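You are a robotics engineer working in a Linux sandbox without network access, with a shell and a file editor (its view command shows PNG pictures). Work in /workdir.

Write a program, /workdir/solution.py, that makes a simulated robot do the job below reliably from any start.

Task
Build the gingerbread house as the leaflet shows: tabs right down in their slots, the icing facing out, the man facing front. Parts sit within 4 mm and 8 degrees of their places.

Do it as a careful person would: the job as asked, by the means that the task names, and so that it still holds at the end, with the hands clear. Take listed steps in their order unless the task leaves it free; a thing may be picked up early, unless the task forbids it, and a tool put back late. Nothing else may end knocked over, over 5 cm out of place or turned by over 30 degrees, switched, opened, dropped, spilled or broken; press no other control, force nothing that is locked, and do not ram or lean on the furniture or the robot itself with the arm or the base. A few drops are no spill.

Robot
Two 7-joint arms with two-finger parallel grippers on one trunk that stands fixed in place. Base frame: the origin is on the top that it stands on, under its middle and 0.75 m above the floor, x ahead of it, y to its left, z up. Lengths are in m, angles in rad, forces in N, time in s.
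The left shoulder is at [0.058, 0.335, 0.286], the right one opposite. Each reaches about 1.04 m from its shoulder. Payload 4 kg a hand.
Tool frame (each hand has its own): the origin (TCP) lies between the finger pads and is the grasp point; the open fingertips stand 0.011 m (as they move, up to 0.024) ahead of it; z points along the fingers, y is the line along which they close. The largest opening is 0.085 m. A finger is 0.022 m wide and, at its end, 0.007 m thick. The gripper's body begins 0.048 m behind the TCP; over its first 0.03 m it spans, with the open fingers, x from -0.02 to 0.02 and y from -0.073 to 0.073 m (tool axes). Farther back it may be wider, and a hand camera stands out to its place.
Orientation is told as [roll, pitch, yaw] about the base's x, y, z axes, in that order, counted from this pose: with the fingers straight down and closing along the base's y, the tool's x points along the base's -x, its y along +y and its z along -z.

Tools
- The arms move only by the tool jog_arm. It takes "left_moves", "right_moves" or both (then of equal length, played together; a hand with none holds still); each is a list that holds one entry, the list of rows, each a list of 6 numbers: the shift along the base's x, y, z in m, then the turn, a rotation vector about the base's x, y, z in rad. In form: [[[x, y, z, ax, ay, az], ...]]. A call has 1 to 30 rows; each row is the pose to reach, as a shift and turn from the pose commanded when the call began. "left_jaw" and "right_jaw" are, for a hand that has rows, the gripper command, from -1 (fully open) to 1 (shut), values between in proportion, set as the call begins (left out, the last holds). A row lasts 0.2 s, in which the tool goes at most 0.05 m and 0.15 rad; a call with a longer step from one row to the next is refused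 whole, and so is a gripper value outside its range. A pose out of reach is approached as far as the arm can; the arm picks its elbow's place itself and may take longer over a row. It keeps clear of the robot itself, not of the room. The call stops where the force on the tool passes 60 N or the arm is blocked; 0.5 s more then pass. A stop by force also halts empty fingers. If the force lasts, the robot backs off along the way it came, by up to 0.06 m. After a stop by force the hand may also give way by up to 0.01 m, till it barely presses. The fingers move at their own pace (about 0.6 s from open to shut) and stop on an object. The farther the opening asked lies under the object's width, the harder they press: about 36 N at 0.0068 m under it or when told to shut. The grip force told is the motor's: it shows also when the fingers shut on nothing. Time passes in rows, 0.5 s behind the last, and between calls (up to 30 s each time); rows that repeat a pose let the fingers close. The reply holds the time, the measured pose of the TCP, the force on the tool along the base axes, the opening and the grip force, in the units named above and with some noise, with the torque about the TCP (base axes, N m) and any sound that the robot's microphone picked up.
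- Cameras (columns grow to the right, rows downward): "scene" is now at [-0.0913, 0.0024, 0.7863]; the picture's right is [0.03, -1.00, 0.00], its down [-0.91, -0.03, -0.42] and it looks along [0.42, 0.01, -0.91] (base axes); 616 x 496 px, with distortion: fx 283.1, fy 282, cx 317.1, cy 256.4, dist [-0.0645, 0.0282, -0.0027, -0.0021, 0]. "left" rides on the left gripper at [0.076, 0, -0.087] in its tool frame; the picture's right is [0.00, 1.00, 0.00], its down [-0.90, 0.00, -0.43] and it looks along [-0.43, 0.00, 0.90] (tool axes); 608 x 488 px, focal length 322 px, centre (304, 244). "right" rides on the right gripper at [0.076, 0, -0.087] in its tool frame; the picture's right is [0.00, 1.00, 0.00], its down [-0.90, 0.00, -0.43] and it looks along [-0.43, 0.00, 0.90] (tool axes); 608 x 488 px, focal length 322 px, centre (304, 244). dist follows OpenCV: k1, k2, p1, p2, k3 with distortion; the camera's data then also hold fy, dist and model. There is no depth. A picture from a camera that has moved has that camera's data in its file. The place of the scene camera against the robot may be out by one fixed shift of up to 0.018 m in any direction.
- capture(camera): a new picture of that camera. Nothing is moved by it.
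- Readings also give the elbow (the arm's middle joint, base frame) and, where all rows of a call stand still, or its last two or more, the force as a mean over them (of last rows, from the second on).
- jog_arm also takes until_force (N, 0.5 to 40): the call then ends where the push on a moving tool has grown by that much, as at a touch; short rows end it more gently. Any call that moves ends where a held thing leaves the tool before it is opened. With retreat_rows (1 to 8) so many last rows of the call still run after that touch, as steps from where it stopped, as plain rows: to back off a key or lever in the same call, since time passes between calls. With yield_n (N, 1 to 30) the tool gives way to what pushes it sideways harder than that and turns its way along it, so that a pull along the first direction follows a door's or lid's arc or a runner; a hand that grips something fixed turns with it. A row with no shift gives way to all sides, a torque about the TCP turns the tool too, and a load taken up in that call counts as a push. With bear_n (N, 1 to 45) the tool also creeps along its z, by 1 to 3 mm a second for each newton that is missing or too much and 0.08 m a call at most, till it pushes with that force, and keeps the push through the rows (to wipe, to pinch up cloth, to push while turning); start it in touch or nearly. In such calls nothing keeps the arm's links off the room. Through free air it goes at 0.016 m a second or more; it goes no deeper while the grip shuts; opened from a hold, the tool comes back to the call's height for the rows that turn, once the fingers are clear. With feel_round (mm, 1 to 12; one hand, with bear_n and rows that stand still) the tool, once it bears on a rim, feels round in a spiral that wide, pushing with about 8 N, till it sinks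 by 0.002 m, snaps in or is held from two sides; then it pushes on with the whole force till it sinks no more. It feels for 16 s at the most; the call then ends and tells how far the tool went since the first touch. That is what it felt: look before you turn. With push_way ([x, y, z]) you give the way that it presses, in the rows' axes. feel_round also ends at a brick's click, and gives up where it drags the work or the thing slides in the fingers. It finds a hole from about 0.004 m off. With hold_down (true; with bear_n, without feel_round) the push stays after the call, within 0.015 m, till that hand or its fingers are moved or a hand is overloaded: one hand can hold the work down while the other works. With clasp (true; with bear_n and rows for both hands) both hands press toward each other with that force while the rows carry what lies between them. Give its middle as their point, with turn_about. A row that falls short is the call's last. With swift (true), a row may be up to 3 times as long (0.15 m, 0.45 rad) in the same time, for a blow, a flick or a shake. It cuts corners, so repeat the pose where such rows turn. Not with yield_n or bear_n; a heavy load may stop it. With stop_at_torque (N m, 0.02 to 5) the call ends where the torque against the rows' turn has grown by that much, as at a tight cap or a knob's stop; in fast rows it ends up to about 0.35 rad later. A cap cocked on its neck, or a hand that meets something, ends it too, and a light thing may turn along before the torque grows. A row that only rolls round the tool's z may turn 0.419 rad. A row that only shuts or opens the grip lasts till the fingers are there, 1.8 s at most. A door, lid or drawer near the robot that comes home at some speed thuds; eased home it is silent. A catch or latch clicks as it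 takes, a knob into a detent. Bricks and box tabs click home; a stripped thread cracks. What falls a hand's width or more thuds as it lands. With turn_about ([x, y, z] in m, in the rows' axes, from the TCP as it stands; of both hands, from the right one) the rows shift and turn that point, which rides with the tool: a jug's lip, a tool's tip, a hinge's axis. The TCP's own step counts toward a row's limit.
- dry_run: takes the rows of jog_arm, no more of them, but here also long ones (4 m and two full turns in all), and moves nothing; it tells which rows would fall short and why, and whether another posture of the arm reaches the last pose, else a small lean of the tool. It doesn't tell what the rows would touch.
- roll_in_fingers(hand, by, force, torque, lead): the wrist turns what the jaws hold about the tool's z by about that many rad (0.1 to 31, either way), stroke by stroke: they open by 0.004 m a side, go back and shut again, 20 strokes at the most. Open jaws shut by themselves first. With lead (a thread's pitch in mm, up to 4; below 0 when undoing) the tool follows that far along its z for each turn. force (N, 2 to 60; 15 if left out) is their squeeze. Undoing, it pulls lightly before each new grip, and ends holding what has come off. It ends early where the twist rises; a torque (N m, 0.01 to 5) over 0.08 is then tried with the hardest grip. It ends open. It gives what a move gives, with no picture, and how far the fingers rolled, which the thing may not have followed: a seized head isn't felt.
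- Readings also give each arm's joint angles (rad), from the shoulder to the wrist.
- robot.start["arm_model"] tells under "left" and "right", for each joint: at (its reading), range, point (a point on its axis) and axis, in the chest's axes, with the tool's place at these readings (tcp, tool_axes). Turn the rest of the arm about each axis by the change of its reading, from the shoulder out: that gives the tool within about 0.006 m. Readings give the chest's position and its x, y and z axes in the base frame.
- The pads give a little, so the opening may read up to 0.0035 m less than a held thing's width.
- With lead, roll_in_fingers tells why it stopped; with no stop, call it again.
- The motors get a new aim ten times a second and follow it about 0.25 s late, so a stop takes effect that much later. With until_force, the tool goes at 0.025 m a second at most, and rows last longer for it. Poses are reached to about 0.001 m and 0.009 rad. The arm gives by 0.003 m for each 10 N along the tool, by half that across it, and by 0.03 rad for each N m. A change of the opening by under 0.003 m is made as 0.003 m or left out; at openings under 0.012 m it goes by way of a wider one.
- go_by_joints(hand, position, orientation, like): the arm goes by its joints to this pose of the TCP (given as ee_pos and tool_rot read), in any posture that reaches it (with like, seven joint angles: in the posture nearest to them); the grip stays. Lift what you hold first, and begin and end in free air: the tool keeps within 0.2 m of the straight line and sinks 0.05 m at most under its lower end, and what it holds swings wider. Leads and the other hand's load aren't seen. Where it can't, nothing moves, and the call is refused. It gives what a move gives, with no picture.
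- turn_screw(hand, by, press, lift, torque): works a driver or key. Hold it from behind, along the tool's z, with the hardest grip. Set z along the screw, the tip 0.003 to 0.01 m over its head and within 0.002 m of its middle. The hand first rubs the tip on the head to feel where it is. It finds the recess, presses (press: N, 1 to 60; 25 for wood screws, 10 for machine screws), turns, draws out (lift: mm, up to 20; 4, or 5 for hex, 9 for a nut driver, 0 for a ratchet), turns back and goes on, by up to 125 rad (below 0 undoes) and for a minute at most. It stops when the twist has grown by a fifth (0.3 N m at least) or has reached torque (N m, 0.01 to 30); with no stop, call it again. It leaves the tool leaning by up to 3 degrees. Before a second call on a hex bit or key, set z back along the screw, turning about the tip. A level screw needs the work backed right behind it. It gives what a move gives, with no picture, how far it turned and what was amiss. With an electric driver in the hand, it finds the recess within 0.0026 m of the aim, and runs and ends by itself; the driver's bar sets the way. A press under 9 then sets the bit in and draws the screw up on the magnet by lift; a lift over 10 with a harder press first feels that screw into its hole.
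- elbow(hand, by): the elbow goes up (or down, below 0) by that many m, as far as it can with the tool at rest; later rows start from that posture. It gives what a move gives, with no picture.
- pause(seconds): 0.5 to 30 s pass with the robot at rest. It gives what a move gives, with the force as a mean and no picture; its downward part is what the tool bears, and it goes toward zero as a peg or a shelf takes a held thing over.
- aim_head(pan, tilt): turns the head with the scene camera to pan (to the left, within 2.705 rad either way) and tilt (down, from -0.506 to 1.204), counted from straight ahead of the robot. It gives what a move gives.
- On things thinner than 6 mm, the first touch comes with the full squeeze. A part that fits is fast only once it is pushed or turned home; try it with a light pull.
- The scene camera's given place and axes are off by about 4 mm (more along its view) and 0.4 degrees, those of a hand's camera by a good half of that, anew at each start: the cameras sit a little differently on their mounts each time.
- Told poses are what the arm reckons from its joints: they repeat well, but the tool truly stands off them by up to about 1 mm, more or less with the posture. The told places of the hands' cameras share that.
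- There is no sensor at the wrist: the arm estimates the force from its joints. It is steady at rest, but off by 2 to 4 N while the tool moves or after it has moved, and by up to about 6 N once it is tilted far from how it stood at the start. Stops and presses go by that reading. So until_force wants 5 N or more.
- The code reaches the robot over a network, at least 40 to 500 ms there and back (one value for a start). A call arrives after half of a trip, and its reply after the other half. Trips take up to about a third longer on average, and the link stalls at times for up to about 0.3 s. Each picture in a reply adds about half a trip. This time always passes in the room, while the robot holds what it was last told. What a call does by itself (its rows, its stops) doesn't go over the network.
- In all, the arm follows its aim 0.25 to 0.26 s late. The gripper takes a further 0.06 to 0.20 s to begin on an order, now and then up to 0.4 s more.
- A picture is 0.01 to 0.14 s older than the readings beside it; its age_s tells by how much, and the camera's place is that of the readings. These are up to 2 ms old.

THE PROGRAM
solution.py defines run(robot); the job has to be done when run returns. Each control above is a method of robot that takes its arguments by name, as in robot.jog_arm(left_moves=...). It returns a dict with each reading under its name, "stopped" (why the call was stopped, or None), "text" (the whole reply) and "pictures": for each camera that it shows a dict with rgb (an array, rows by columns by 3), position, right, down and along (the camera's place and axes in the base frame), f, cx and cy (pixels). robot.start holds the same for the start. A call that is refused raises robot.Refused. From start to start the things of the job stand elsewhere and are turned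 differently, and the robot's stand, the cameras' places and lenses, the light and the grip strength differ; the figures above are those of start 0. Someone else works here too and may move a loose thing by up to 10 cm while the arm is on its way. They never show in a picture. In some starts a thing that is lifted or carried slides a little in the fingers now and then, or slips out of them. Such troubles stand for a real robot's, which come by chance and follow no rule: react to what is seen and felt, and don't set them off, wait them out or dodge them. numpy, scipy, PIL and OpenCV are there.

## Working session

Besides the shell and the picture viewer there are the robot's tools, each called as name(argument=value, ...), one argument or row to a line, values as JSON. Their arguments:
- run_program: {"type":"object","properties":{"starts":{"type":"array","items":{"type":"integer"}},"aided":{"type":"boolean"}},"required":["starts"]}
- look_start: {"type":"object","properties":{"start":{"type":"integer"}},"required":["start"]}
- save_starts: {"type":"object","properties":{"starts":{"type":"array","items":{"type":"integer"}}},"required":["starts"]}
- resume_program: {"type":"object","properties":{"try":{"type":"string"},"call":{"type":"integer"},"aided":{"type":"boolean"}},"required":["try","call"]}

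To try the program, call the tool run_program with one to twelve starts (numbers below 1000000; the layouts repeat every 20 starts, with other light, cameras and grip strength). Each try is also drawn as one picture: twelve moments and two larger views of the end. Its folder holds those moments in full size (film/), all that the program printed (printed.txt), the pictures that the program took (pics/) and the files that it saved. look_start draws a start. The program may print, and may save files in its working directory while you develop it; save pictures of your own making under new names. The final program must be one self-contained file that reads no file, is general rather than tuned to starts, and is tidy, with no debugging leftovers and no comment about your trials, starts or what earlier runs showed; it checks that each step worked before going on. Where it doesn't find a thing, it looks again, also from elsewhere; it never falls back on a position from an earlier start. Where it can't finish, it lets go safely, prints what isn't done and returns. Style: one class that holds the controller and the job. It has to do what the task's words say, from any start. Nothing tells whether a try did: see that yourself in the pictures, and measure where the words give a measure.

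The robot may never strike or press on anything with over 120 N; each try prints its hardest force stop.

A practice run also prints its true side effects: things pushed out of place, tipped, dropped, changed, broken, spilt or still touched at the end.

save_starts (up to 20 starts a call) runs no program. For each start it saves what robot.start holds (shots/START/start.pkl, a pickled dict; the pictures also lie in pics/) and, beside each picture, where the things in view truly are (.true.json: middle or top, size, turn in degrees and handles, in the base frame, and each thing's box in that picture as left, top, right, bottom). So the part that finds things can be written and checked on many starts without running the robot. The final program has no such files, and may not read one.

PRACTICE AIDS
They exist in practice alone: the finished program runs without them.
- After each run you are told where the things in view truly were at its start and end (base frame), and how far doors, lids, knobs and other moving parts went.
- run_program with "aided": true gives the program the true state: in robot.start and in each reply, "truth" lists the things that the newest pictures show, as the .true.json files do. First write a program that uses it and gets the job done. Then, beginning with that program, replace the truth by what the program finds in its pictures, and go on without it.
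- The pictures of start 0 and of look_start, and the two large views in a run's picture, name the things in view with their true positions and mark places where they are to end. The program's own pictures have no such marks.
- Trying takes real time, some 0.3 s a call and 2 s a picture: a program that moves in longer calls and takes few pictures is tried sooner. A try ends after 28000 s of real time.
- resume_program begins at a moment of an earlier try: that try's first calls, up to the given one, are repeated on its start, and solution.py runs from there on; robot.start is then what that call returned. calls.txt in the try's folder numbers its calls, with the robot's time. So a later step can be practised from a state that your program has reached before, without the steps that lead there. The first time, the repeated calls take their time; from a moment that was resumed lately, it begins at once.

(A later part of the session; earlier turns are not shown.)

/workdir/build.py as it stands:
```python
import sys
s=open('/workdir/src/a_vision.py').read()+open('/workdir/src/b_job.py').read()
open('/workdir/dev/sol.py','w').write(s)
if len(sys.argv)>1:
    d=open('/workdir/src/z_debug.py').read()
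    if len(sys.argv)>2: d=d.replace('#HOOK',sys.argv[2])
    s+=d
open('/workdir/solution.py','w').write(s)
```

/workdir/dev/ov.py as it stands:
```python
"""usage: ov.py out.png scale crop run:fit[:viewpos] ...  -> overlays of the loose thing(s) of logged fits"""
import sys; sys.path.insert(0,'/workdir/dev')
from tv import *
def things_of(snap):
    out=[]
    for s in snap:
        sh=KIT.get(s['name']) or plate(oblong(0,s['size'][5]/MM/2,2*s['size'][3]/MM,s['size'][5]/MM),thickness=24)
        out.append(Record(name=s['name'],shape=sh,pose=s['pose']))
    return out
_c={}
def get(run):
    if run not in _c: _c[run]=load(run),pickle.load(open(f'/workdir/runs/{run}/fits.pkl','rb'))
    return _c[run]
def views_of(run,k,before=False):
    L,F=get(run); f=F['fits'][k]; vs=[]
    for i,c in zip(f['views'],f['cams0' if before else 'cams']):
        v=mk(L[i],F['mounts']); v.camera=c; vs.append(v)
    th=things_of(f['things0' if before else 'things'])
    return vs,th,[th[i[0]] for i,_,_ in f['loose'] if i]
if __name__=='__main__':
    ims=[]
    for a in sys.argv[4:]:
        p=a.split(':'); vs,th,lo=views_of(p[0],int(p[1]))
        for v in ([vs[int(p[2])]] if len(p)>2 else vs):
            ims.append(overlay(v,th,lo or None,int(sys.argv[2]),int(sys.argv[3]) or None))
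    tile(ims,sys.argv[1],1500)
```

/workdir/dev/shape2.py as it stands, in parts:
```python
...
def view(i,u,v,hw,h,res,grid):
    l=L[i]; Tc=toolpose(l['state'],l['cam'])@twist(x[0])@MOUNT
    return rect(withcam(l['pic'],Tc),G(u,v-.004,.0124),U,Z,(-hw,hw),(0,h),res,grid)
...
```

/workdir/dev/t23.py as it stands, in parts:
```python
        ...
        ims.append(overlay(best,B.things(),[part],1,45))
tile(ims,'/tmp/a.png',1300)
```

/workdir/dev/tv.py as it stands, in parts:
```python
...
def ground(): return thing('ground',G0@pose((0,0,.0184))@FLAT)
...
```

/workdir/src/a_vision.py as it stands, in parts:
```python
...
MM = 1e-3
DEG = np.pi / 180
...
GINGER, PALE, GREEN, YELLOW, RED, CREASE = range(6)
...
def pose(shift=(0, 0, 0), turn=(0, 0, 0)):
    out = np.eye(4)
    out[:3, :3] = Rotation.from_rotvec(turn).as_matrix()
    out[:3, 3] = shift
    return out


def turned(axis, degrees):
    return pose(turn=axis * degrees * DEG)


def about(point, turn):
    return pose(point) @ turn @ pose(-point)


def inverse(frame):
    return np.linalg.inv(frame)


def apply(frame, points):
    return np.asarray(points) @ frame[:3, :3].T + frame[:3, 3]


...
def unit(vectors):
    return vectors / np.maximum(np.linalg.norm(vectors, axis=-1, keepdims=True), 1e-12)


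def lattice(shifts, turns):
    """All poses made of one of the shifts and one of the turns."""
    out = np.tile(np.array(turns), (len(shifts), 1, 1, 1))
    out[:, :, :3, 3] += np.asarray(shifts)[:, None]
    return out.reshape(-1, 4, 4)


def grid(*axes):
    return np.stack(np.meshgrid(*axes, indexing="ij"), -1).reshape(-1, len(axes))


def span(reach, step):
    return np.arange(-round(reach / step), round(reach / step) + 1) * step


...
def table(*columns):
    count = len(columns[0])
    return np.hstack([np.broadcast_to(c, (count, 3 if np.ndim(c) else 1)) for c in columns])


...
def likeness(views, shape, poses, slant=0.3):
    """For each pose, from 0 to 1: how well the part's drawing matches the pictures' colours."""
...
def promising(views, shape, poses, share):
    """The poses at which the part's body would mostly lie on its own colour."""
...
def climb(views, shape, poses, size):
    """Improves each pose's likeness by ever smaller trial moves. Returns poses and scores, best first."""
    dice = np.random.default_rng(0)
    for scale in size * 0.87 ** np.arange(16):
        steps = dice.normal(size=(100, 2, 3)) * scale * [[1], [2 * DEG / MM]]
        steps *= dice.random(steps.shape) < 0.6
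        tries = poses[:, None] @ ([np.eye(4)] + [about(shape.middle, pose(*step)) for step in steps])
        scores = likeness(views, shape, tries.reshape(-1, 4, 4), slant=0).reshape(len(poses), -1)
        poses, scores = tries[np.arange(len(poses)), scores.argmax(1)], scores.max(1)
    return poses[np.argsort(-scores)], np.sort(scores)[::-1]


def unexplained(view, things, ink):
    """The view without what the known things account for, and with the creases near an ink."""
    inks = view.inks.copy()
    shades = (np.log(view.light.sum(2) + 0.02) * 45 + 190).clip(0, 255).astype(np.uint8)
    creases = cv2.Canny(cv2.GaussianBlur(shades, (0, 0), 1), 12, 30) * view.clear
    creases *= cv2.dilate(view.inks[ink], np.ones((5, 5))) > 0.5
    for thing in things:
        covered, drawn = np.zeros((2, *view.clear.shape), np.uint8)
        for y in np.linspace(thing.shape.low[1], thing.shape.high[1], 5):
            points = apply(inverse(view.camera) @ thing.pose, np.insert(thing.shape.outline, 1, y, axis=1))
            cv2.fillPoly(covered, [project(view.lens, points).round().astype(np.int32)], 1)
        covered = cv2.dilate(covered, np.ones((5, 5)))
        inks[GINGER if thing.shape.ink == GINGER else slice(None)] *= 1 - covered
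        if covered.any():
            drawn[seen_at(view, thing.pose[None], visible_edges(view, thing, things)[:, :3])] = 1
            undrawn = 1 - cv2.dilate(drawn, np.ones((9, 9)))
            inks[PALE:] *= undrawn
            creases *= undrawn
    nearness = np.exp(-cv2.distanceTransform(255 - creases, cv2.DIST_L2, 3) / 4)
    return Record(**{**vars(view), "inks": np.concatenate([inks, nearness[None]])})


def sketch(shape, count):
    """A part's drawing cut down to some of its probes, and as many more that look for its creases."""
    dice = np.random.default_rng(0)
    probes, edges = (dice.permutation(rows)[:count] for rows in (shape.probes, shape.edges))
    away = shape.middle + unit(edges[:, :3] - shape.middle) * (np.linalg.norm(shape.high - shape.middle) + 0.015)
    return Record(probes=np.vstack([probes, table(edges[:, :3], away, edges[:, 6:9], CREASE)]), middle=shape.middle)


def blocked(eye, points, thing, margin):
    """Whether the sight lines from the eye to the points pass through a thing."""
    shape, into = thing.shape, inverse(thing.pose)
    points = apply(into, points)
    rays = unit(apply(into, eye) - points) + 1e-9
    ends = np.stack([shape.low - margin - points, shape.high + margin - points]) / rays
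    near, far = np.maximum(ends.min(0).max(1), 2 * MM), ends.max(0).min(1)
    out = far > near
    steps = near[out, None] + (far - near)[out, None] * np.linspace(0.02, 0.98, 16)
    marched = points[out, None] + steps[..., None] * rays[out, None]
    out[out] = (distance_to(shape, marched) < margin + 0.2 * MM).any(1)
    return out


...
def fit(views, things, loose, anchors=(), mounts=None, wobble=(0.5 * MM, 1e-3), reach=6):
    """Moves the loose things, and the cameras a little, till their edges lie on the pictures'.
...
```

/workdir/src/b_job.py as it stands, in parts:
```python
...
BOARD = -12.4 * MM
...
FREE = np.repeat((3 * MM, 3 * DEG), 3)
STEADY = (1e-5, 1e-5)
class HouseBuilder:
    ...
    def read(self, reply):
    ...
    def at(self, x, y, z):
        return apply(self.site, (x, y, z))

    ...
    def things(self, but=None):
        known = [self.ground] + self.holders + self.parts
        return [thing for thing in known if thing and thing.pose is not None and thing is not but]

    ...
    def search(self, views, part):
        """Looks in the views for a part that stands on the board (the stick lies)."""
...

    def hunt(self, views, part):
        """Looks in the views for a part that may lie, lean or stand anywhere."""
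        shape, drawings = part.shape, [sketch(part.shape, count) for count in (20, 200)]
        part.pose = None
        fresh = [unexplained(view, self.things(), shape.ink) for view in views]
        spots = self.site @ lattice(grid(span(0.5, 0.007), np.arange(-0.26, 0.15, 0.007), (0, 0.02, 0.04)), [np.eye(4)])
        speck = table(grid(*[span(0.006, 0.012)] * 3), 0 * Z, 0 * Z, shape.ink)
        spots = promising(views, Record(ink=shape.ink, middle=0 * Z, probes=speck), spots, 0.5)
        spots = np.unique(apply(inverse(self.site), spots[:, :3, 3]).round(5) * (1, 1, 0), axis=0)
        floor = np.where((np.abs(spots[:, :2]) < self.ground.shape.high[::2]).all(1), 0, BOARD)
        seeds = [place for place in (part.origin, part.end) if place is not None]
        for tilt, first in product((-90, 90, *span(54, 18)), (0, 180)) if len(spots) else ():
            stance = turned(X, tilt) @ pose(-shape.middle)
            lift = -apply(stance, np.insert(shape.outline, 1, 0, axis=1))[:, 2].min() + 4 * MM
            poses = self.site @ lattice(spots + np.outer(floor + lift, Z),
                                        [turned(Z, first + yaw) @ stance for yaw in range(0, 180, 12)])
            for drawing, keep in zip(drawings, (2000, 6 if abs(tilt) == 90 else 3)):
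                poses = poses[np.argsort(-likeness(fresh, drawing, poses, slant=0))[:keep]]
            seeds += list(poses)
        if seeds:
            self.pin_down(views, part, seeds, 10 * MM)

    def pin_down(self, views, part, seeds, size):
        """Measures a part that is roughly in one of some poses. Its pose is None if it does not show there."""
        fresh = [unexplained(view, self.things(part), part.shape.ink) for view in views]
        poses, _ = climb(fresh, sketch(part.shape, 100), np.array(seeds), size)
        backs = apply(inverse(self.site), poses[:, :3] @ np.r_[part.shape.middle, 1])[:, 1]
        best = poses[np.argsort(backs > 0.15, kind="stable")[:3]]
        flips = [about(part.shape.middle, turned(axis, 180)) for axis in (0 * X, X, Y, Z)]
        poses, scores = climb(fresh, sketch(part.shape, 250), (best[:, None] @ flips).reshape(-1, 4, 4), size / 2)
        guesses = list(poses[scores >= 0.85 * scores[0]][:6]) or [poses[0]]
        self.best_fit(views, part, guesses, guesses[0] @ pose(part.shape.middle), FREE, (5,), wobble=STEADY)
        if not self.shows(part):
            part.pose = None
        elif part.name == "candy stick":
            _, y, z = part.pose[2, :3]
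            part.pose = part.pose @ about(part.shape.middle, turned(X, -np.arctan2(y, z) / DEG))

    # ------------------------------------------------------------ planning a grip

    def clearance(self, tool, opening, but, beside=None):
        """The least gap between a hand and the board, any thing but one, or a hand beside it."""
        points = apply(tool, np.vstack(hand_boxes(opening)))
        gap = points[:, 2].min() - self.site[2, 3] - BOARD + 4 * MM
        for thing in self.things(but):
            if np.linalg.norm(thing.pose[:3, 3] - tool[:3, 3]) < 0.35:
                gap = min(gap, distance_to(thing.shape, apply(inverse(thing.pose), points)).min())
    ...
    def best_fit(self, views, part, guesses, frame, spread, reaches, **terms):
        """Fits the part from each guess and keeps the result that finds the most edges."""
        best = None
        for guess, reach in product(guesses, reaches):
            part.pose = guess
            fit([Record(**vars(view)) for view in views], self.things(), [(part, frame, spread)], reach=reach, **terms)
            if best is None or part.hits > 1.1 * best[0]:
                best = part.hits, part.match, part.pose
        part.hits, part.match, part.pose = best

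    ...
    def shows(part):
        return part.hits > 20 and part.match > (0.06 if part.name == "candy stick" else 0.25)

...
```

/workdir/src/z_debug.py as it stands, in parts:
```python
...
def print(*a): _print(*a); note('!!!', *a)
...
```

```bash
cd /workdir; grep -h -i "slip\|left the\|no longer\|leaves\|dropped\|thud" runs/0*/detail.txt | cut -c1-260 | sort | uniq | head -40; python3 - <<'E'
import re,glob,collections
D=collections.defaultdict(list)
for f in sorted(glob.glob('runs/0[12][09]_*/detail.txt'))[-20:]:
    held=None;lo=99
    for l in open(f):
        if l.startswith('GRIP') and ' left ' in l: held=l[5:l.index(' left ')]; lo=99
        elif l.startswith('SEATED') and held: D[held].append(lo); held=None
        elif l.startswith('!!!'): held=None
        elif held:
            m=re.search(r' jog \d+ lU? .* w (\S+) (\S+)',l)
            if m: lo=min(lo,float(m[2]))
for k,v in D.items(): print(k,sorted(v)[:14])
E
```

```text
109 225.0 jog 20  [168.2  21.7 157.9] F [1.1, -0.2, 1.2] w 0.0055 0.1  heard: thud jL [-0.1  0.6 -0.7  1.6  0.4  1.1  1.7] jR [ 0.2  0.8  0.1  1.1 -0.8  1.5 -1.3]
140 263.3 jog 2 r [ -44.7 -118.6   10.3] F [0.1, 1.1, 0.8] w 0.0512 0.1 stopped in row 2 (right hand): the held thing left the tool; the commanded pose is now the
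141 270.9 jog 2 l [ -24.  -130.1  235.4] F [2.8, -0.5, 0.1] w 0.0428 0.1 stopped in row 2 (left hand): the held thing left the tool; the commanded pose is now the 
151 293.0 jog 8 l [-190.3  -77.8  139.3] F [2.1, -1.6, 1.1] w 0.0387 0.0 stopped in row 6 (left hand): the held thing left the tool; the commanded pose is now the  heard: thud
163 333.4 jog 15 l [  1.3  31.9 165.7] F [1.0, 0.7, -0.2] w 0.014 0.1 stopped in row 15 (left hand): the held thing left the tool; the commanded pose is now the jL [ 0.9  0.4  0.3  1.8 -0.1  1.   0.2] jR [ 0.3  0.9  0.1  1.  -0.6  1.8 -1.1]
170 341.8 jog 2  [109.   27.9  66.3] F [-0.8, -1.5, 0.5] w 0.0087 0.0 stopped in row 2 (left hand): the held thing left the tool; the commanded pose is now the 
177 300.6 jog 2  [104.4  24.3  66.9] F [1.0, 0.2, 0.2] w 0.0093 0.4 stopped in row 2 (left hand): the held thing left the tool; the commanded pose is now the 
178 339.3 jog 2  [104.3  23.5  65.8] F [0.1, 0.4, 0.4] w 0.0096 1.4 stopped in row 2 (left hand): the held thing left the tool; the commanded pose is now the 
185 303.0 jog 3 l [102.7  30.5 220. ] F [1.2, -2.3, 0.8] w 0.0224 0.1  heard: thud
187 298.8 jog 3  [104.5  22.6  86. ] F [0.4, 0.6, -1.5] w 0.0096 2.1 stopped in row 3 (left hand): the held thing left the tool; the commanded pose is now the 
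191 332.7 jog 3 l [157.9 -71.  220.9] F [-1.2, 0.7, -0.6] w 0.0225 0.1  heard: thud
208 363.1 jog 2  [106.9  33.7  66.6] F [1.1, -1.0, -0.8] w 0.0101 1.4 stopped in row 2 (left hand): the held thing left the tool; the commanded pose is now the 
220 366.2 jog 2 l [-195.4 -153.9   45.5] F [1.4, -0.4, 0.9] w 0.0423 0.4 stopped in row 2 (left hand): the held thing left the tool; the commanded pose is now the 
233 411.9 jog 2  [-194.9 -154.    45.6] F [0.9, 0.3, 1.9] w 0.0428 3.0 stopped in row 2 (left hand): the held thing left the tool; the commanded pose is now the 
242 405.1 jog 2 l [-194.3 -154.6   45.9] F [-1.5, -0.8, 0.3] w 0.0449 0.1 stopped in row 2 (left hand): the held thing left the tool; the commanded pose is now the 
243 425.5 jog 6  [103.3  29.3  66.9] F [2.3, 0.0, 0.0] w 0.0104 0.0 stopped in row 6 (left hand): the held thing left the tool; the commanded pose is now the 
257 487.0 jog 3 l [102.5  30.  177.3] F [0.8, -0.4, -0.9] w 0.0225 0.1  heard: thud
26 71.2 jog 2 l [ 196.  -141.4   64.2] F [1.3, -0.4, 0.5] w 0.0092 2.9 stopped in row 2 (left hand): the held thing left the tool; the commanded pose is now the 
272 475.9 jog 6 U [-35.6 -88.4  53.1] F [2.1, 0.7, 5.1] w 0.0428 3.1 stopped in row 6 (left hand): the held thing left the tool; the commanded pose is now the 
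283 444.1 jog 2 l [-194.6 -153.9   45.3] F [-0.2, -0.6, -0.3] w 0.0449 0.1 stopped in row 2 (left hand): the held thing left the tool; the commanded pose is now the 
29 65.9 jog 2 l [121.1  -3.8 167.4] F [1.0, -1.1, -0.5] w 0.0144 0.0  heard: thud
29 67.8 jog 2 l [-191.4 -105.4  192.3] F [2.0, -0.5, 1.6] w 0.0472 0.0  heard: thud
29 75.5 jog 2 l [ 83.8 -76.5 211.7] F [1.7, -1.8, -0.1] w 0.0144 0.0  heard: thud
302 560.7 jog 2 r [180.9  15.4  11.3] F [0.9, 0.6, 0.4] w 0.0272 0.1 stopped in row 2 (right hand): the held thing left the tool; the commanded pose is now the
356 657.9 jog 2 l [-194.9 -153.9   45.7] F [0.8, -0.5, -1.8] w 0.0432 1.9 stopped in row 2 (left hand): the held thing left the tool; the commanded pose is now the 
361 540.8 jog 2 l [-195.1 -154.1   45.6] F [-0.4, 0.9, -0.1] w 0.0433 1.8 stopped in row 2 (left hand): the held thing left the tool; the commanded pose is now the 
415 701.9 jog 3 l [100.1 -48.5 219.2] F [2.1, 2.8, 2.1] w 0.0224 0.0  heard: thud hardest press of base, trunk or arm so far: 65 N stops so far: 3
417 574.5 jog 3 l [-110.3   30.3  178.8] F [-0.7, 0.6, 1.3] w 0.0216 0.1  heard: thud
447 624.4 jog 3 l [-193.5  -78.2  103.2] F [0.1, 1.0, 0.9] w 0.0547 0.1  heard: thud
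57 99.4 jog 2  [107.4  33.6  65.9] F [0.3, 0.5, 0.1] w 0.0097 2.0 stopped in row 2 (left hand): the held thing left the tool; the commanded pose is now the 
62 126.7 jog 17  [-107.2   21.9  144.6] F [-0.2, -0.7, 0.4] w 0.0079 0.1 stopped in row 5 (left hand): the held thing left the tool; the commanded pose is now the  jL [ 0.9  0.4 -0.1  1.8  0.   0.9 -1.2] jR [ 0.3  0.7  0.1  1.2 -0.5  1.6 -1. ]
82 159.0 jog 2 l [ 99.7  67.5 203.4] F [-0.6, -0.4, 0.4] w 0.012 0.1  heard: thud
84 149.2 jog 16 l [-160.3   22.1  143.7] F [1.0, 0.3, -1.7] w 0.0067 0.1 stopped in row 15 (left hand): the held thing left the tool; the commanded pose is now the heard: thud jL [ 1.1  0.4  0.1  1.8 -0.   0.9 -1.8] jR [ 0.2  0.7  0.2  1.3 -0.4  1.7 -0.7]
window gable [2.4, 2.6, 3.3, 3.4, 3.7, 3.8, 3.9, 4.4, 4.4, 4.6, 4.7, 4.8, 4.9, 5.0]
door gable [2.6, 2.8, 3.0, 3.7, 3.9, 3.9, 4.4, 4.4, 4.4, 4.5, 4.8, 4.9, 5.0, 5.2]
wall [2.4, 2.6, 2.6, 2.7, 2.7, 2.9, 2.9, 3.0, 3.0, 3.0, 3.1, 3.1, 3.3, 3.3]
roof [1.5, 2.3, 2.4, 2.4, 3.6, 3.6, 3.6, 3.6, 3.7, 3.8, 3.8, 3.9, 4.0, 4.1]
candy stick [3.3, 4.1, 5.4, 5.5, 5.6, 5.9, 6.1, 6.2, 6.3, 6.5, 6.5, 6.5, 6.5, 6.6]
lollipop [0.0, 0.0, 0.1, 0.1, 0.1, 0.2, 0.9, 1.0, 1.0, 1.0, 1.2, 1.2, 1.2, 1.3]
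man [0.9, 1.2, 1.4, 1.6, 1.8, 1.9, 1.9, 1.9, 1.9, 2.1, 2.1, 2.2, 2.2, 4.9]
fir [1.6, 2.5, 2.5, 2.7, 2.7, 2.7, 3.1, 3.4, 3.6, 3.7, 3.9, 4.2, 4.2, 4.5]
```

```bash
cd /workdir; python3 - <<'E'
s=open('src/b_job.py').read()
a=s.index("    def hunt(self"); b=s.index("    # ------------------------------------------------------------ planning a grip")
new='''    def hunt(self, views, part):
        """Looks in the views for a part that may lie, lean or stand anywhere."""
        shape, part.pose = part.shape, None
        fresh = [unexplained(view, self.things(), shape.ink) for view in views]
        speck = Record(ink=shape.ink, middle=0 * Z, probes=table(grid(*[span(0.006, 0.012)] * 3), 0 * Z, 0 * Z, shape.ink))
        spots = grid(span(0.5, 0.007), np.arange(-0.26, 0.15, 0.007), (BOARD,))
        spots[(np.abs(spots[:, :2]) < self.ground.shape.high[::2]).all(1), 2] = 0
        seeds = [place @ turned(Z, yaw) for place in (part.origin, part.end) if place is not None
                 for yaw in (0, 45, 90, 135)]
        for tilt, spin in [(-90, 0), (90, 0), *product(span(66, 22), (0, 90, 180, 270))]:
            stance = turned(X, tilt) @ turned(Y, spin) @ pose(-shape.middle)
            lift = 4 * MM - apply(stance, np.insert(shape.outline, 1, 0, axis=1))[:, 2].min()
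            places = promising(views, speck, self.site @ lattice(spots + lift * Z, [np.eye(4)]), 0.4)
            poses = (places[:, None] @ [turned(Z, yaw) @ stance for yaw in range(0, 360, 12)]).reshape(-1, 4, 4)
            for count, keep in ((12, 3000), (150, 8 if abs(tilt) == 90 else 1)):
                poses = poses[np.argsort(-likeness(fresh, sketch(shape, count), poses, slant=0))[:keep]]
            seeds += list(poses)
        self.pin_down(views, part, seeds, 10 * MM)

    def pin_down(self, views, part, seeds, size):
        """Measures a part that is roughly in one of some poses. Its pose is None if it does not show there."""
        shape = part.shape
        fresh = [unexplained(view, self.things(part), shape.ink) for view in views]
        for count in (100, 250):
            self.best_fit(views, part, climb(fresh, sketch(shape, count), np.array(seeds), size)[:12],
                          None, FREE, (5,), wobble=STEADY)
            seeds = [part.pose @ about(shape.middle, turned(axis, angle))
                     for axis, angle in [(X, 0), (X, 180), (Z, 180), *product([Y], range(60, 360, 60))]]
            size /= 2
        if not self.shows(part):
            part.pose = None
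        elif part.name == "candy stick":
            _, y, z = part.pose[2, :3]
            part.pose = part.pose @ about(shape.middle, turned(X, -np.arctan2(y, z) / DEG))

'''
s=s[:a]+new+s[b:]
old="""            part.pose = guess
            fit([Record(**vars(view)) for view in views], self.things(), [(part, frame, spread)], reach=reach, **terms)
"""
new="""            part.pose = guess
            loose = (part, guess @ pose(part.shape.middle) if frame is None else frame, spread)
            fit([Record(**vars(view)) for view in views], self.things(), [loose], reach=reach, **terms)
"""
assert old in s; s=s.replace(old,new)
open('src/b_job.py','w').write(s)
s=open('src/a_vision.py').read()
old="""Returns poses and scores, best first.\"\"\""""
assert old in s; s=s.replace(old,'Returns them, best first."""')
s=s.replace("    return poses[np.argsort(-scores)], np.sort(scores)[::-1]","    return poses[np.argsort(-scores)]")
old=s[s.index("def sketch("):s.index("def blocked(")]
new='''def sketch(shape, count):
    """A drawing cut down to some of its probes; gingerbread gets as many more that look for creases."""
    dice = np.random.default_rng(0)
    probes, edges = (dice.permutation(rows)[:count] for rows in (shape.probes, shape.edges))
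    if shape.ink == GINGER:
        beyond = np.linalg.norm(shape.high - shape.middle) + 0.015
        away = shape.middle + unit(edges[:, :3] - shape.middle) * beyond
        probes = np.vstack([probes, table(edges[:, :3], away, edges[:, 6:9], CREASE)])
    return Record(probes=probes, middle=shape.middle)


'''
s=s.replace(old,new)
open('src/a_vision.py','w').write(s)
E
python3 build.py; export OMP_NUM_THREADS=1 OPENBLAS_NUM_THREADS=1; sed -i "s#tile(ims,'/tmp/a.png',1300)#tile(ims,os.environ.get('OUT','/tmp/a.png'),1300)#" dev/t23.py
(OUT=/tmp/a.png timeout 560 python3 dev/t23.py "020_*" > /tmp/o1 2>&1 &  OUT=/tmp/b.png timeout 560 python3 dev/t23.py "019_*,016_*" > /tmp/o2 2>&1; wait); cat /tmp/o1 /tmp/o2
```

```text
020 136 0 lollipop m 0.39/270 [-166.   25.   -1.] [0.97 0.23 0.09] 7s old 0.38/267  [-166    24    -2.]
020 136 1 man m 0.70/493 [-192.  -78.   24.] [0.01 0.   1.  ] 33s old 0.19/140 False
020 137 0 lollipop m 0.44/345 [139.  19.  -7.] [ 0.28  0.96 -0.02] 8s old 0.45/348  [139   19   -8.]
020 138 0 roof m 0.08/271 [ 78. 152.  66.] [ 0.96  0.2  -0.19] 48s old 0.19/147 False
020 139 0 roof m 0.79/896 [127.  -5.  29.] [-0.4   0.92  0.02] 49s old 0.79/902  [127   -5   29.]
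020 139 2 lollipop m 0.54/477 [161.  32.  -9.] [ 0.01 -1.   -0.06] 6s old 0.53/476  [161   32   -9.]
020 139 4 man m 0.67/331 [-192. -142.   35.] [-0.01  0.01  1.  ] 28s old 0.63/301  [-192  -142    35.]
020 141 0 wall m 0.77/926 [-174.   23.   18.] [0.01 0.02 1.  ] 42s old 0.31/271  [ 89  156   58.]
020 142 0 lollipop m 0.24/85 [ 197. -142.   49.] [-0.94 -0.06 -0.34] 6s old 0.35/87  [ 199  -144    46.]
020 144 0 candy stick m 0.33/582 [ 15.  44. 116.] [ 0. -0.  1.] 8s old 0.06/105  [120   83   11.]
020 144 7 lollipop m 0.54/415 [171. -60.   0.] [0.98 0.03 0.19] 6s old 0.48/357  [171  -60   -0.]
016 121 0 wall m 0.70/782 [153.  52.  -2.] [-0.23  0.97  0.02] 48s old 0.69/770  [153   52   -2.]
016 122 0 lollipop m 0.72/518 [102. -52.   6.] [ 0.15  0.99 -0.01] 7s old 0.70/441  [102  -52    5.]
016 123 0 fir m 0.55/192 [-281. -149.   28.] [-0.    0.01  1.  ] 50s old 0.51/178  [-281  -149    28.]
016 124 0 fir m 0.16/309 [-103.  183.   22.] [-0.86  0.34 -0.37] 49s old 0.58/200  [-281  -150    28.]
016 124 1 wall m 0.49/452 [107. 184.  19.] [0.12 0.58 0.81] 50s old 0.50/455  [107  184   19.]
016 125 0 man m 0.77/354 [-224. -139.   -2.] [ 0.32  0.94 -0.14] 44s old 0.78/357  [-224  -139    -2.]
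016 126 0 lollipop m 0.65/547 [160.   1.  -9.] [ 0.08 -1.   -0.02] 7s old 0.38/264  [160    2   -9.]
019 129 0 lollipop m 0.59/472 [217.  31.  -0.] [ 0.99 -0.02  0.12] 7s old 0.45/290  [217   32   -0.]
019 133 0 candy stick m 0.33/592 [  0.  24. 114.] [ 0. -0.  1.] 8s old 0.22/394  [  1   24  112.]
019 133 1 lollipop m 0.62/567 [184.  16.  -9.] [-0.03 -1.   -0.02] 7s old 0.48/343  [184   16   -9.]
```

```bash
cd /workdir; python3 - <<'E'
s=open('src/b_job.py').read()
old="""        shape, part.pose = part.shape, None
        fresh = ["""
new="""        shape, part.pose = part.shape, None
        views = [short_of(view, self.at(-1, 0.16, BOARD), self.at(1, 0.16, BOARD)) for view in views]
        fresh = ["""
assert old in s; s=s.replace(old,new)
old="""part.hits > 1.1 * best[0]:"""
new="""part.hits * part.match > 1.2 * best[0] * best[1]:"""
assert old in s; s=s.replace(old,new)
s=s.replace('''"""Looks in the views for a part that may lie, lean or stand anywhere."""''','''"""Looks for a part that may lie, lean or stand anywhere on the board, short of the leaflet."""''')
open('src/b_job.py','w').write(s)
s=open('src/a_vision.py').read()
new='''def short_of(view, left, right):
    """The view without what shows beyond the line between two points."""
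    ends = apply(inverse(view.camera), [left, right]) @ view.lens.T
    per_column, per_row, offset = np.cross(*ends)
    rows, columns = np.indices(view.clear.shape)
    return Record(**{**vars(view), "clear": view.clear & (per_column * columns + per_row * rows + offset > 0)})


def unexplained('''
s=s.replace("def unexplained(",new)
open('src/a_vision.py','w').write(s)
E
python3 build.py; export OMP_NUM_THREADS=1 OPENBLAS_NUM_THREADS=1
(OUT=/tmp/a.png timeout 560 python3 dev/t23.py "020_*" > /tmp/o1 2>&1 &  OUT=/tmp/b.png timeout 560 python3 dev/t23.py "019_*,016_*" > /tmp/o2 2>&1; wait); cat /tmp/o1 /tmp/o2
```

```text
020 136 0 lollipop m 0.39/270 [-166.   25.   -1.] [0.97 0.23 0.09] 6s old 0.38/267  [-166    24    -2.]
020 136 1 man m 0.70/493 [-192.  -78.   24.] [0.01 0.   1.  ] 29s old 0.19/140 False
020 137 0 lollipop m 0.44/345 [139.  19.  -7.] [ 0.28  0.96 -0.02] 7s old 0.45/348  [139   19   -8.]
020 138 0 roof m 0.68/809 [79. 20. 37.] [-0.   -0.26  0.97] 45s old 0.19/147 False
020 139 0 roof m 0.79/897 [127.  -5.  29.] [-0.4   0.92  0.02] 44s old 0.79/902  [127   -5   29.]
020 139 2 lollipop m 0.54/477 [161.  32.  -9.] [ 0.01 -1.   -0.06] 7s old 0.53/476  [161   32   -9.]
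020 139 4 man m 0.67/331 [-192. -142.   35.] [-0.01  0.01  1.  ] 31s old 0.63/301  [-192  -142    35.]
020 141 0 wall m 0.77/925 [-174.   23.   18.] [0.01 0.02 1.  ] 40s old 0.31/271  [ 89  156   58.]
020 142 0 lollipop m 0.24/85 [ 197. -142.   49.] [-0.94 -0.06 -0.34] 6s old 0.35/87  [ 199  -144    46.]
020 144 0 candy stick m 0.36/399 [ 15.  44. 116.] [-0. -0.  1.] 9s old 0.06/105  [120   83   11.]
020 144 7 lollipop m 0.36/268 [172. -60.  -0.] [-0.99  0.16  0.01] 7s old 0.48/357  [171  -60   -0.]
016 121 0 wall m 0.70/779 [153.  52.  -2.] [-0.23  0.97  0.02] 43s old 0.69/770  [153   52   -2.]
016 122 0 lollipop m 0.72/518 [102. -52.   6.] [ 0.15  0.99 -0.01] 7s old 0.70/441  [102  -52    5.]
016 123 0 fir m 0.55/192 [-281. -149.   28.] [-0.    0.01  1.  ] 49s old 0.51/178  [-281  -149    28.]
016 124 0 fir m 0.63/213 [-281. -150.   28.] [ 0.   -0.01  1.  ] 46s old 0.58/200  [-281  -150    28.]
016 124 1 wall m 0.68/1015 [98. 22. 31.] [ 0.01 -0.    1.  ] 44s old 0.50/455  [107  184   19.]
016 125 0 man m 0.77/354 [-224. -139.   -2.] [ 0.32  0.94 -0.14] 41s old 0.78/357  [-224  -139    -2.]
016 126 0 lollipop m 0.65/547 [160.   1.  -9.] [ 0.08 -1.   -0.02] 7s old 0.38/264  [160    2   -9.]
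019 129 0 lollipop m 0.59/472 [217.  31.  -0.] [ 0.99 -0.02  0.12] 7s old 0.45/290  [217   32   -0.]
019 133 0 candy stick m 0.33/365 [  0.  24. 113.] [-0.01 -0.    1.  ] 9s old 0.22/394  [  1   24  112.]
019 133 1 lollipop m 0.62/567 [184.  16.  -9.] [-0.03 -1.   -0.02] 7s old 0.48/343  [184   16   -9.]
```

```bash
cd /workdir; python3 - <<'E'
s=open('src/b_job.py').read()
old="""            self.best_fit(views, part, climb(fresh, sketch(shape, count), np.array(seeds), size)[:12],
                          None, FREE, (5,), wobble=STEADY)
"""
new="""            guesses = [seeds[0], *climb(fresh, sketch(shape, count), np.array(seeds), size)[:12]]
            self.best_fit(views, part, guesses, None, FREE, (5,), wobble=STEADY)
"""
assert old in s; s=s.replace(old,new)
open('src/b_job.py','w').write(s)
E
python3 build.py; OMP_NUM_THREADS=1 python3 dev/t23.py "020_start14*,020_start136,020_start137" lollipop; for r in 137 144; do echo == $r; grep -n "PIN\|EDGES\|!!!\|GRIP.*lollipop\|=====.*lolli" runs/020_start$r/detail.txt | cut -c1-220 | tail -42; done
```

```text
020 136 0 lollipop m 0.55/384 [-165.   23.   -1.] [-0.99 -0.05  0.12] 7s old 0.38/267  [-166    24    -2.]
020 137 0 lollipop m 0.48/363 [139.  19.  -8.] [ 0.02  1.   -0.04] 7s old 0.45/348  [139   19   -8.]
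020 142 0 lollipop m 0.65/159 [ 199. -142.   46.] [-0.07  0.05  1.  ] 6s old 0.35/87  [ 199  -144    46.]
020 144 7 lollipop m 0.45/339 [171. -60.  -0.] [-1.    0.05  0.05] 7s old 0.48/357  [171  -60   -0.]
== 137
294:===== lollipop call 177
303:GRIP lollipop left 9.6/4.0
305:!!! FORCED DROP lollipop 5 11
310:!!! lollipop: a move through free air did not arrive
319:!!! lollipop: it is not in the hand
331:PIN 0 lollipop m 0.45/348 (array([139.,  19.,  -8.]), 'up', array([-0.22, -0.97, -0.02])) TRUE? [] 0.7
332:EDGES lollipop left [ 0.  0. 28.] offers False gap -3.5 cost 15.7
342:!!! lollipop: the fingers found no hold on its edges
353:PIN 1 lollipop m 0.49/374 (array([139.,  19.,  -8.]), 'up', array([-0.17, -0.99, -0.03])) TRUE? [] 0.7
354:EDGES lollipop left [ 0.  0. 28.] offers False gap -3.5 cost 16.3
364:!!! lollipop: the fingers found no hold on its edges
375:PIN 2 lollipop m 0.43/147 (array([139.,  19., -10.]), 'up', array([ 0.02, -0.99, -0.12])) TRUE? [] 0.7
376:!!! lollipop: no hand can get at it where it lies
377:!!! lollipop: no hand can get at it where it lies
378:!!! lollipop: no hand can get at it where it lies
381:===== lollipop call 256
389:GRIP lollipop left 9.6/2.9
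632:===== lollipop call 379
633:!!! lollipop: no hand can get at it where it lies
634:!!! lollipop: no hand can get at it where it lies
635:!!! lollipop: no hand can get at it where it lies
636:!!! lollipop: no hand can get at it where it lies
637:!!! lollipop: no hand can get at it where it lies
638:!!! lollipop: no hand can get at it where it lies
639:!!! lollipop: no hand can get at it where it lies
643:!!! Not done: lollipop
== 144
457:!!! FORCED DROP lollipop 9 11
462:!!! lollipop: a move through free air did not arrive
471:!!! lollipop: it is not in the hand
483:PIN 7 lollipop m 0.48/357 (array([171., -60.,  -0.]), 'up', array([1.  , 0.05, 0.08])) TRUE? [] 0.8
510:GRIP lollipop left 10.0/1.4 10.0/1.8 10.0/1.0 10.0/0.6 10.0/0.5 10.0/0.1 10.0/0.2 10.0/0.1 10.0/0.1 9.5/5.0
559:===== lollipop call 407
568:GRIP lollipop left 9.5/3.7
570:!!! FORCED DROP lollipop 6 17
575:!!! lollipop: a move through free air did not arrive
584:!!! lollipop: it is not in the hand
596:PIN 8 lollipop m 0.37/206 (array([ 143., -106.,   -7.]), 'up', array([-0.15, -0.99,  0.07])) TRUE? [] 0.7
597:EDGES lollipop right [ 0.   0.  59.8] offers False gap 2.4 cost 7.2
607:!!! lollipop: the fingers found no hold on its edges
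619:PIN 9 lollipop m 0.40/224 (array([ 143., -106.,   -7.]), 'up', array([0.17, 0.98, 0.07])) TRUE? [] 0.8
620:EDGES lollipop right [ 0.   0.  59.8] offers False gap 2.0 cost 7.4
630:!!! lollipop: the fingers found no hold on its edges
642:PIN 10 lollipop m 0.37/207 (array([ 143., -106.,   -8.]), 'up', array([-0.06, -1.  ,  0.05])) TRUE? [] 0.8
643:EDGES lollipop right [ 0.   0.  59.8] offers False gap 4.4 cost 6.8
653:!!! lollipop: the fingers found no hold on its edges
665:PIN 11 lollipop m 0.36/204 (array([ 143., -106.,   -8.]), 'up', array([-0.17, -0.98,  0.07])) TRUE? [] 0.7
666:EDGES lollipop left [ 0.   0.  59.8] offers False gap 1.9 cost 7.3
676:!!! lollipop: the fingers found no hold on its edges
687:PIN 12 lollipop m 0.38/213 (array([ 142., -107.,   -8.]), 'up', array([-0.13, -0.99,  0.06])) TRUE? [] 0.6
688:EDGES lollipop left [ 0.   0.  59.8] offers False gap 2.9 cost 7.5
699:!!! lollipop: the fingers found no hold on its edges
856:===== lollipop call 622
874:GRIP lollipop left 9.5/2.9
891:===== lollipop call 636
903:PIN 13 lollipop m 0.34/186 (array([ 141., -107.,   -9.]), 'up', array([-0.19, -0.98,  0.04])) TRUE? [] 0.8
904:EDGES lollipop right [ 0.   0.  59.8] offers False gap 0.3 cost 7.5
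914:!!! lollipop: the fingers found no hold on its edges
926:PIN 14 lollipop m 0.41/227 (array([ 141., -107.,   -9.]), 'up', array([-0.1 , -0.99,  0.04])) TRUE? [] 0.8
927:EDGES lollipop left [ 0.   0.  59.8] offers False gap 2.6 cost 7.4
937:!!! lollipop: the fingers found no hold on its edges
948:PIN 15 lollipop m 0.39/218 (array([ 142., -107.,   -7.]), 'up', array([-0.19, -0.98,  0.06])) TRUE? [] 0.7
949:EDGES lollipop right [ 0.   0.  59.8] offers False gap 1.6 cost 7.3
959:!!! lollipop: the fingers found no hold on its edges
971:PIN 16 lollipop m 0.40/220 (array([ 141., -107.,   -7.]), 'up', array([-0.15, -0.99,  0.07])) TRUE? [] 0.7
972:EDGES lollipop left [ 0.   0.  59.8] offers False gap 2.5 cost 7.5
982:!!! lollipop: the fingers found no hold on its edges
993:PIN 17 lollipop m 0.34/188 (array([ 142., -107.,   -8.]), 'up', array([-0.19, -0.98,  0.06])) TRUE? [] 0.7
994:EDGES lollipop left [ 0.   0.  59.8] offers False gap 1.5 cost 7.6
```

```bash
cd /workdir; sed -n 596,608p runs/020_start144/detail.txt | cut -c1-230; sed -n 483,512p runs/020_start144/detail.txt | cut -c1-200;  sed -n 332,342p runs/020_start137/detail.txt | cut -c1-230; python3 - <<'E'
import sys; sys.path.insert(0,'dev')
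from ov import *
L,F=get('020_start144'); h=F['hunts'][8]
L2,F2=get('020_start137'); h2=F2['hunts'][0]
ims=[cv2.cvtColor(L[i]['pic']['rgb'],cv2.COLOR_RGB2BGR) for i in (h['views'][1],h['views'][-1]+1,h['views'][-1]+2)]
ims+=[cv2.cvtColor(L2[i]['pic']['rgb'],cv2.COLOR_RGB2BGR) for i in (h2['views'][1],h2['views'][-1]+1,h2['views'][-1]+2)]
cv2.imwrite('/tmp/a.png',cv2.resize(np.vstack([np.hstack(ims[:3]),np.hstack(ims[3:])]),None,fx=.8,fy=.8))
E
```

```text
PIN 8 lollipop m 0.37/206 (array([ 143., -106.,   -7.]), 'up', array([-0.15, -0.99,  0.07])) TRUE? [] 0.7
EDGES lollipop right [ 0.   0.  59.8] offers False gap 2.4 cost 7.2
437 735.9 jog 14 l [380.6 120.5 299.7] F [-0.3, 0.5, 1.3] w 0.0852 0.0  hardest press of base, trunk or arm so far: 65 N stops so far: 3 jL [-0.4  0.6 -0.6  1.   0.3  1.6  0.7] jR [ 0.   0.7 -0.   1.2 -0.3  1.7 -0.8]
438 739.9 jog 17 r [ 136.3 -121.    89.4] F [0.6, 0.7, -0.1] w 0.0852 0.1  hardest press of base, trunk or arm so far: 65 N stops so far: 3 jL [-0.4  0.6 -0.6  1.   0.3  1.6  0.7] jR [ 0.4  1.  -0.3  0.9  0.1  1.2  0.1]
440 741.0 jog 1 r [ 138.7 -115.2   49.5] F [0.2, 1.5, -1.9] w 0.0852 0.2  hardest press of base, trunk or arm so far: 65 N stops so far: 3
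  fit 237 [188, 189] lollipop m 0.15/37 moved [0.31 0.17 0.93 0.   0.8  0.23] at [  84.52 -106.06  -11.68  -59.25   71.27  -65.09]
  fit 238 [188, 189] lollipop m 0.34/72 moved [-4.98  0.64  1.85  0.15  3.38  0.18] at [  85.47 -100.76  -11.25  -57.98   73.18  -66.85]
442 742.6 jog 1 r [ 141.6 -112.2   39.2] F [-1.4, -1.2, 0.3] w 0.0405 0.0  hardest press of base, trunk or arm so far: 65 N stops so far: 3
443 744.6 jog 7 rU [ 144.3 -108.2   15.2] F [-2.0, -0.3, 3.0] w 0.0405 0.1 stopped in row 7 (right hand): the force on the tool changed by as much as was asked; the  hardest press of base, trunk or arm so far: 65 N stops so far: 3
444 745.4 jog 1 r [ 143.1 -109.2   17.2] F [-1.1, -0.1, 0.8] w 0.0405 0.0  hardest press of base, trunk or arm so far: 65 N stops so far: 3
445 747.2 jog 6 r [ 139.  -117.3   69.5] F [0.5, 0.8, -0.3] w 0.0405 0.1  hardest press of base, trunk or arm so far: 65 N stops so far: 3
!!! lollipop: the fingers found no hold on its edges
446 751.2 jog 17 r [-261.1 -500.6  249.8] F [0.7, 1.4, 1.3] w 0.0852 0.0  hardest press of base, trunk or arm so far: 65 N stops so far: 3 jL [-0.4  0.6 -0.6  1.   0.3  1.6  0.7] jR [-0.2  0.6  0.2  1.2 -0.1  1.4 -0.6]
PIN 7 lollipop m 0.48/357 (array([171., -60.,  -0.]), 'up', array([1.  , 0.05, 0.08])) TRUE? [] 0.8
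plan lollipop [ 10.29   0.    79.16  55.62   0.   171.19] gaps [ 3.58 -1.5 ]
367 636.2 jog 9 r [-260.6 -500.4  250. ] F [2.6, 2.3, 1.4] w 0.0852 0.0  hardest press of base, trunk or arm so far: 65 N stops so far: 3
368 641.4 jog 20 l [187.7  -2.   46.7] F [1.0, 0.9, 1.6] w 0.0196 0.1  hardest press of base, trunk or arm so far: 65 N stops so far: 3 jL [-0.8  1.1 -1.   2.1  0.6 -0.   0.8] jR [-0.2  0.6  0.2  1.2 
  fit 184 [165] lollipop m 0.33/33 moved [ 1.32  0.12 -0.02  0.09  0.09  1.53] at [ 152.61 -116.73   -3.39  -77.88  -58.15  -85.8 ]
  fit 185 [165] lollipop m 0.31/31 moved [ 1.27 -0.17 -0.02  0.1   0.09  0.48] at [ 152.34 -116.64   -3.45  -77.53  -59.03  -86.57]
plan lollipop [ 10.29   0.    79.16  55.62   0.   171.19] gaps [ 5.49 -1.5 ]
370 644.6 jog 8 lU [176.3 -43.   12.6] F [0.0, 1.8, 1.0] w 0.0196 0.1  hardest press of base, trunk or arm so far: 65 N stops so far: 3
371 645.8 jog 2 l [176.9 -42.3  13.4] F [0.8, 1.6, 1.3] w 0.01 1.4  hardest press of base, trunk or arm so far: 65 N stops so far: 3
372 646.8 jog 1 l [176.2 -41.8  13.2] F [0.3, 1.0, 0.0] w 0.0136 0.1  hardest press of base, trunk or arm so far: 65 N stops so far: 3
373 648.0 jog 2 l [176.3 -41.8  13.3] F [0.4, 1.0, 0.3] w 0.01 1.8  hardest press of base, trunk or arm so far: 65 N stops so far: 3
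374 649.0 jog 1 l [176.2 -41.9  13.2] F [0.5, 1.1, -0.2] w 0.0136 0.1  hardest press of base, trunk or arm so far: 65 N stops so far: 3
375 650.2 jog 2 l [176.3 -41.8  13.2] F [0.4, 0.9, 0.0] w 0.01 1.0  hardest press of base, trunk or arm so far: 65 N stops so far: 3
376 651.4 jog 1 l [176.2 -41.9  13.2] F [0.3, 0.9, -0.2] w 0.0136 0.0  hardest press of base, trunk or arm so far: 65 N stops so far: 3
377 652.6 jog 2 l [176.3 -41.8  13.1] F [0.4, 1.1, -0.1] w 0.01 0.6  hardest press of base, trunk or arm so far: 65 N stops so far: 3
378 653.6 jog 1 l [176.3 -41.8  13.1] F [0.2, 1.0, -0.1] w 0.0139 0.0  hardest press of base, trunk or arm so far: 65 N stops so far: 3
379 654.8 jog 2 l [176.3 -41.8  13.1] F [0.5, 1.0, 0.2] w 0.01 0.5  hardest press of base, trunk or arm so far: 65 N stops so far: 3
380 655.8 jog 1 l [176.3 -41.8  13. ] F [0.4, 0.9, -0.1] w 0.0139 0.0  hardest press of base, trunk or arm so far: 65 N stops so far: 3
381 657.0 jog 2 l [176.3 -41.8  13. ] F [0.3, 0.9, 0.2] w 0.01 0.1  hardest press of base, trunk or arm so far: 65 N stops so far: 3
382 657.8 jog 1 l [176.2 -41.8  13. ] F [0.3, 0.9, 0.0] w 0.0139 0.1  hardest press of base, trunk or arm so far: 65 N stops so far: 3
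383 659.0 jog 2 l [176.2 -41.8  13. ] F [0.2, 0.9, 0.1] w 0.01 0.2  hardest press of base, trunk or arm so far: 65 N stops so far: 3
384 659.8 jog 1 l [176.2 -41.8  12.9] F [0.5, 0.9, -0.1] w 0.0139 0.0  hardest press of base, trunk or arm so far: 65 N stops so far: 3
385 661.0 jog 2 l [176.2 -41.8  12.9] F [0.2, 1.1, -0.2] w 0.01 0.1  hardest press of base, trunk or arm so far: 65 N stops so far: 3
386 662.0 jog 1 l [176.2 -41.8  12.9] F [0.3, 1.1, 0.1] w 0.0139 0.0  hardest press of base, trunk or arm so far: 65 N stops so far: 3
387 663.4 jog 2 l [176.3 -41.8  12.8] F [0.2, 0.9, -0.2] w 0.01 0.1  hardest press of base, trunk or arm so far: 65 N stops so far: 3
388 664.4 jog 1 l [176.2 -41.8  12.8] F [0.4, 0.7, 0.0] w 0.0139 0.0  hardest press of base, trunk or arm so far: 65 N stops so far: 3
389 665.6 jog 2 l [176.3 -41.8  13.7] F [0.6, 0.6, -0.9] w 0.0095 5.0  hardest press of base, trunk or arm so far: 65 N stops so far: 3
GRIP lollipop left 10.0/1.4 10.0/1.8 10.0/1.0 10.0/0.6 10.0/0.5 10.0/0.1 10.0/0.2 10.0/0.1 10.0/0.1 9.5/5.0
390 666.8 jog 3 l [175.9 -41.8  33.6] F [0.8, 0.4, -0.8] w 0.0095 4.2  hardest press of base, trunk or arm so far: 65 N stops so far: 3
391 672.9 jog 27 l [114.   29.4  87.7] F [0.6, -1.3, 1.0] w 0.0095 4.7  hardest press of base, trunk or arm so far: 65 N stops so far: 3 jL [-0.2  0.9 -0.6  1.5 -0.1  1.2 -1. ] jR [ 0.4  1.1 -0.1  0.7
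EDGES lollipop left [ 0.  0. 28.] offers False gap -3.5 cost 15.7
207 335.7 jog 9 r [-260.2 -500.2  250. ] F [-1.1, 0.8, -0.3] w 0.0852 0.0 
208 339.4 jog 16 l [159.3 -12.1  89.8] F [0.0, -2.3, 0.7] w 0.0852 0.0  jL [ 0.3  0.7  0.   1.5 -0.2  1.1  0.8] jR [-0.1  0.6  0.4  1.2 -0.2  1.4 -0.5]
210 340.4 jog 1 l [150.1 -12.2  51.8] F [0.7, -1.3, 0.5] w 0.0852 0.0 
  fit 134 [82, 83] lollipop m 0.81/126 moved [-0.08  0.28 -1.26 -0.06  0.16 -0.31] at [133.96 -41.3   -6.42 -90.42  14.19   5.8 ]
  fit 135 [82, 83] lollipop m 0.80/127 moved [-0.02  0.32 -1.27  0.   -0.   -0.58] at [134.01 -41.32  -6.47 -90.38  13.85   5.7 ]
212 341.9 jog 1 l [147.5 -13.   40.9] F [1.3, -1.9, -0.1] w 0.0164 0.1 
213 343.7 jog 7 lU [142.2 -12.9  21.1] F [0.3, -1.8, 1.9] w 0.0168 0.1 stopped in row 6 (left hand): the force on the tool changed by as much as was asked; the c
214 344.5 jog 1 l [142.6 -13.   21.9] F [1.1, -2.3, 0.1] w 0.0164 0.2 
215 346.2 jog 5 l [154.9 -13.4  70.7] F [0.4, -1.6, 0.0] w 0.0164 0.1 
!!! lollipop: the fingers found no hold on its edges
```

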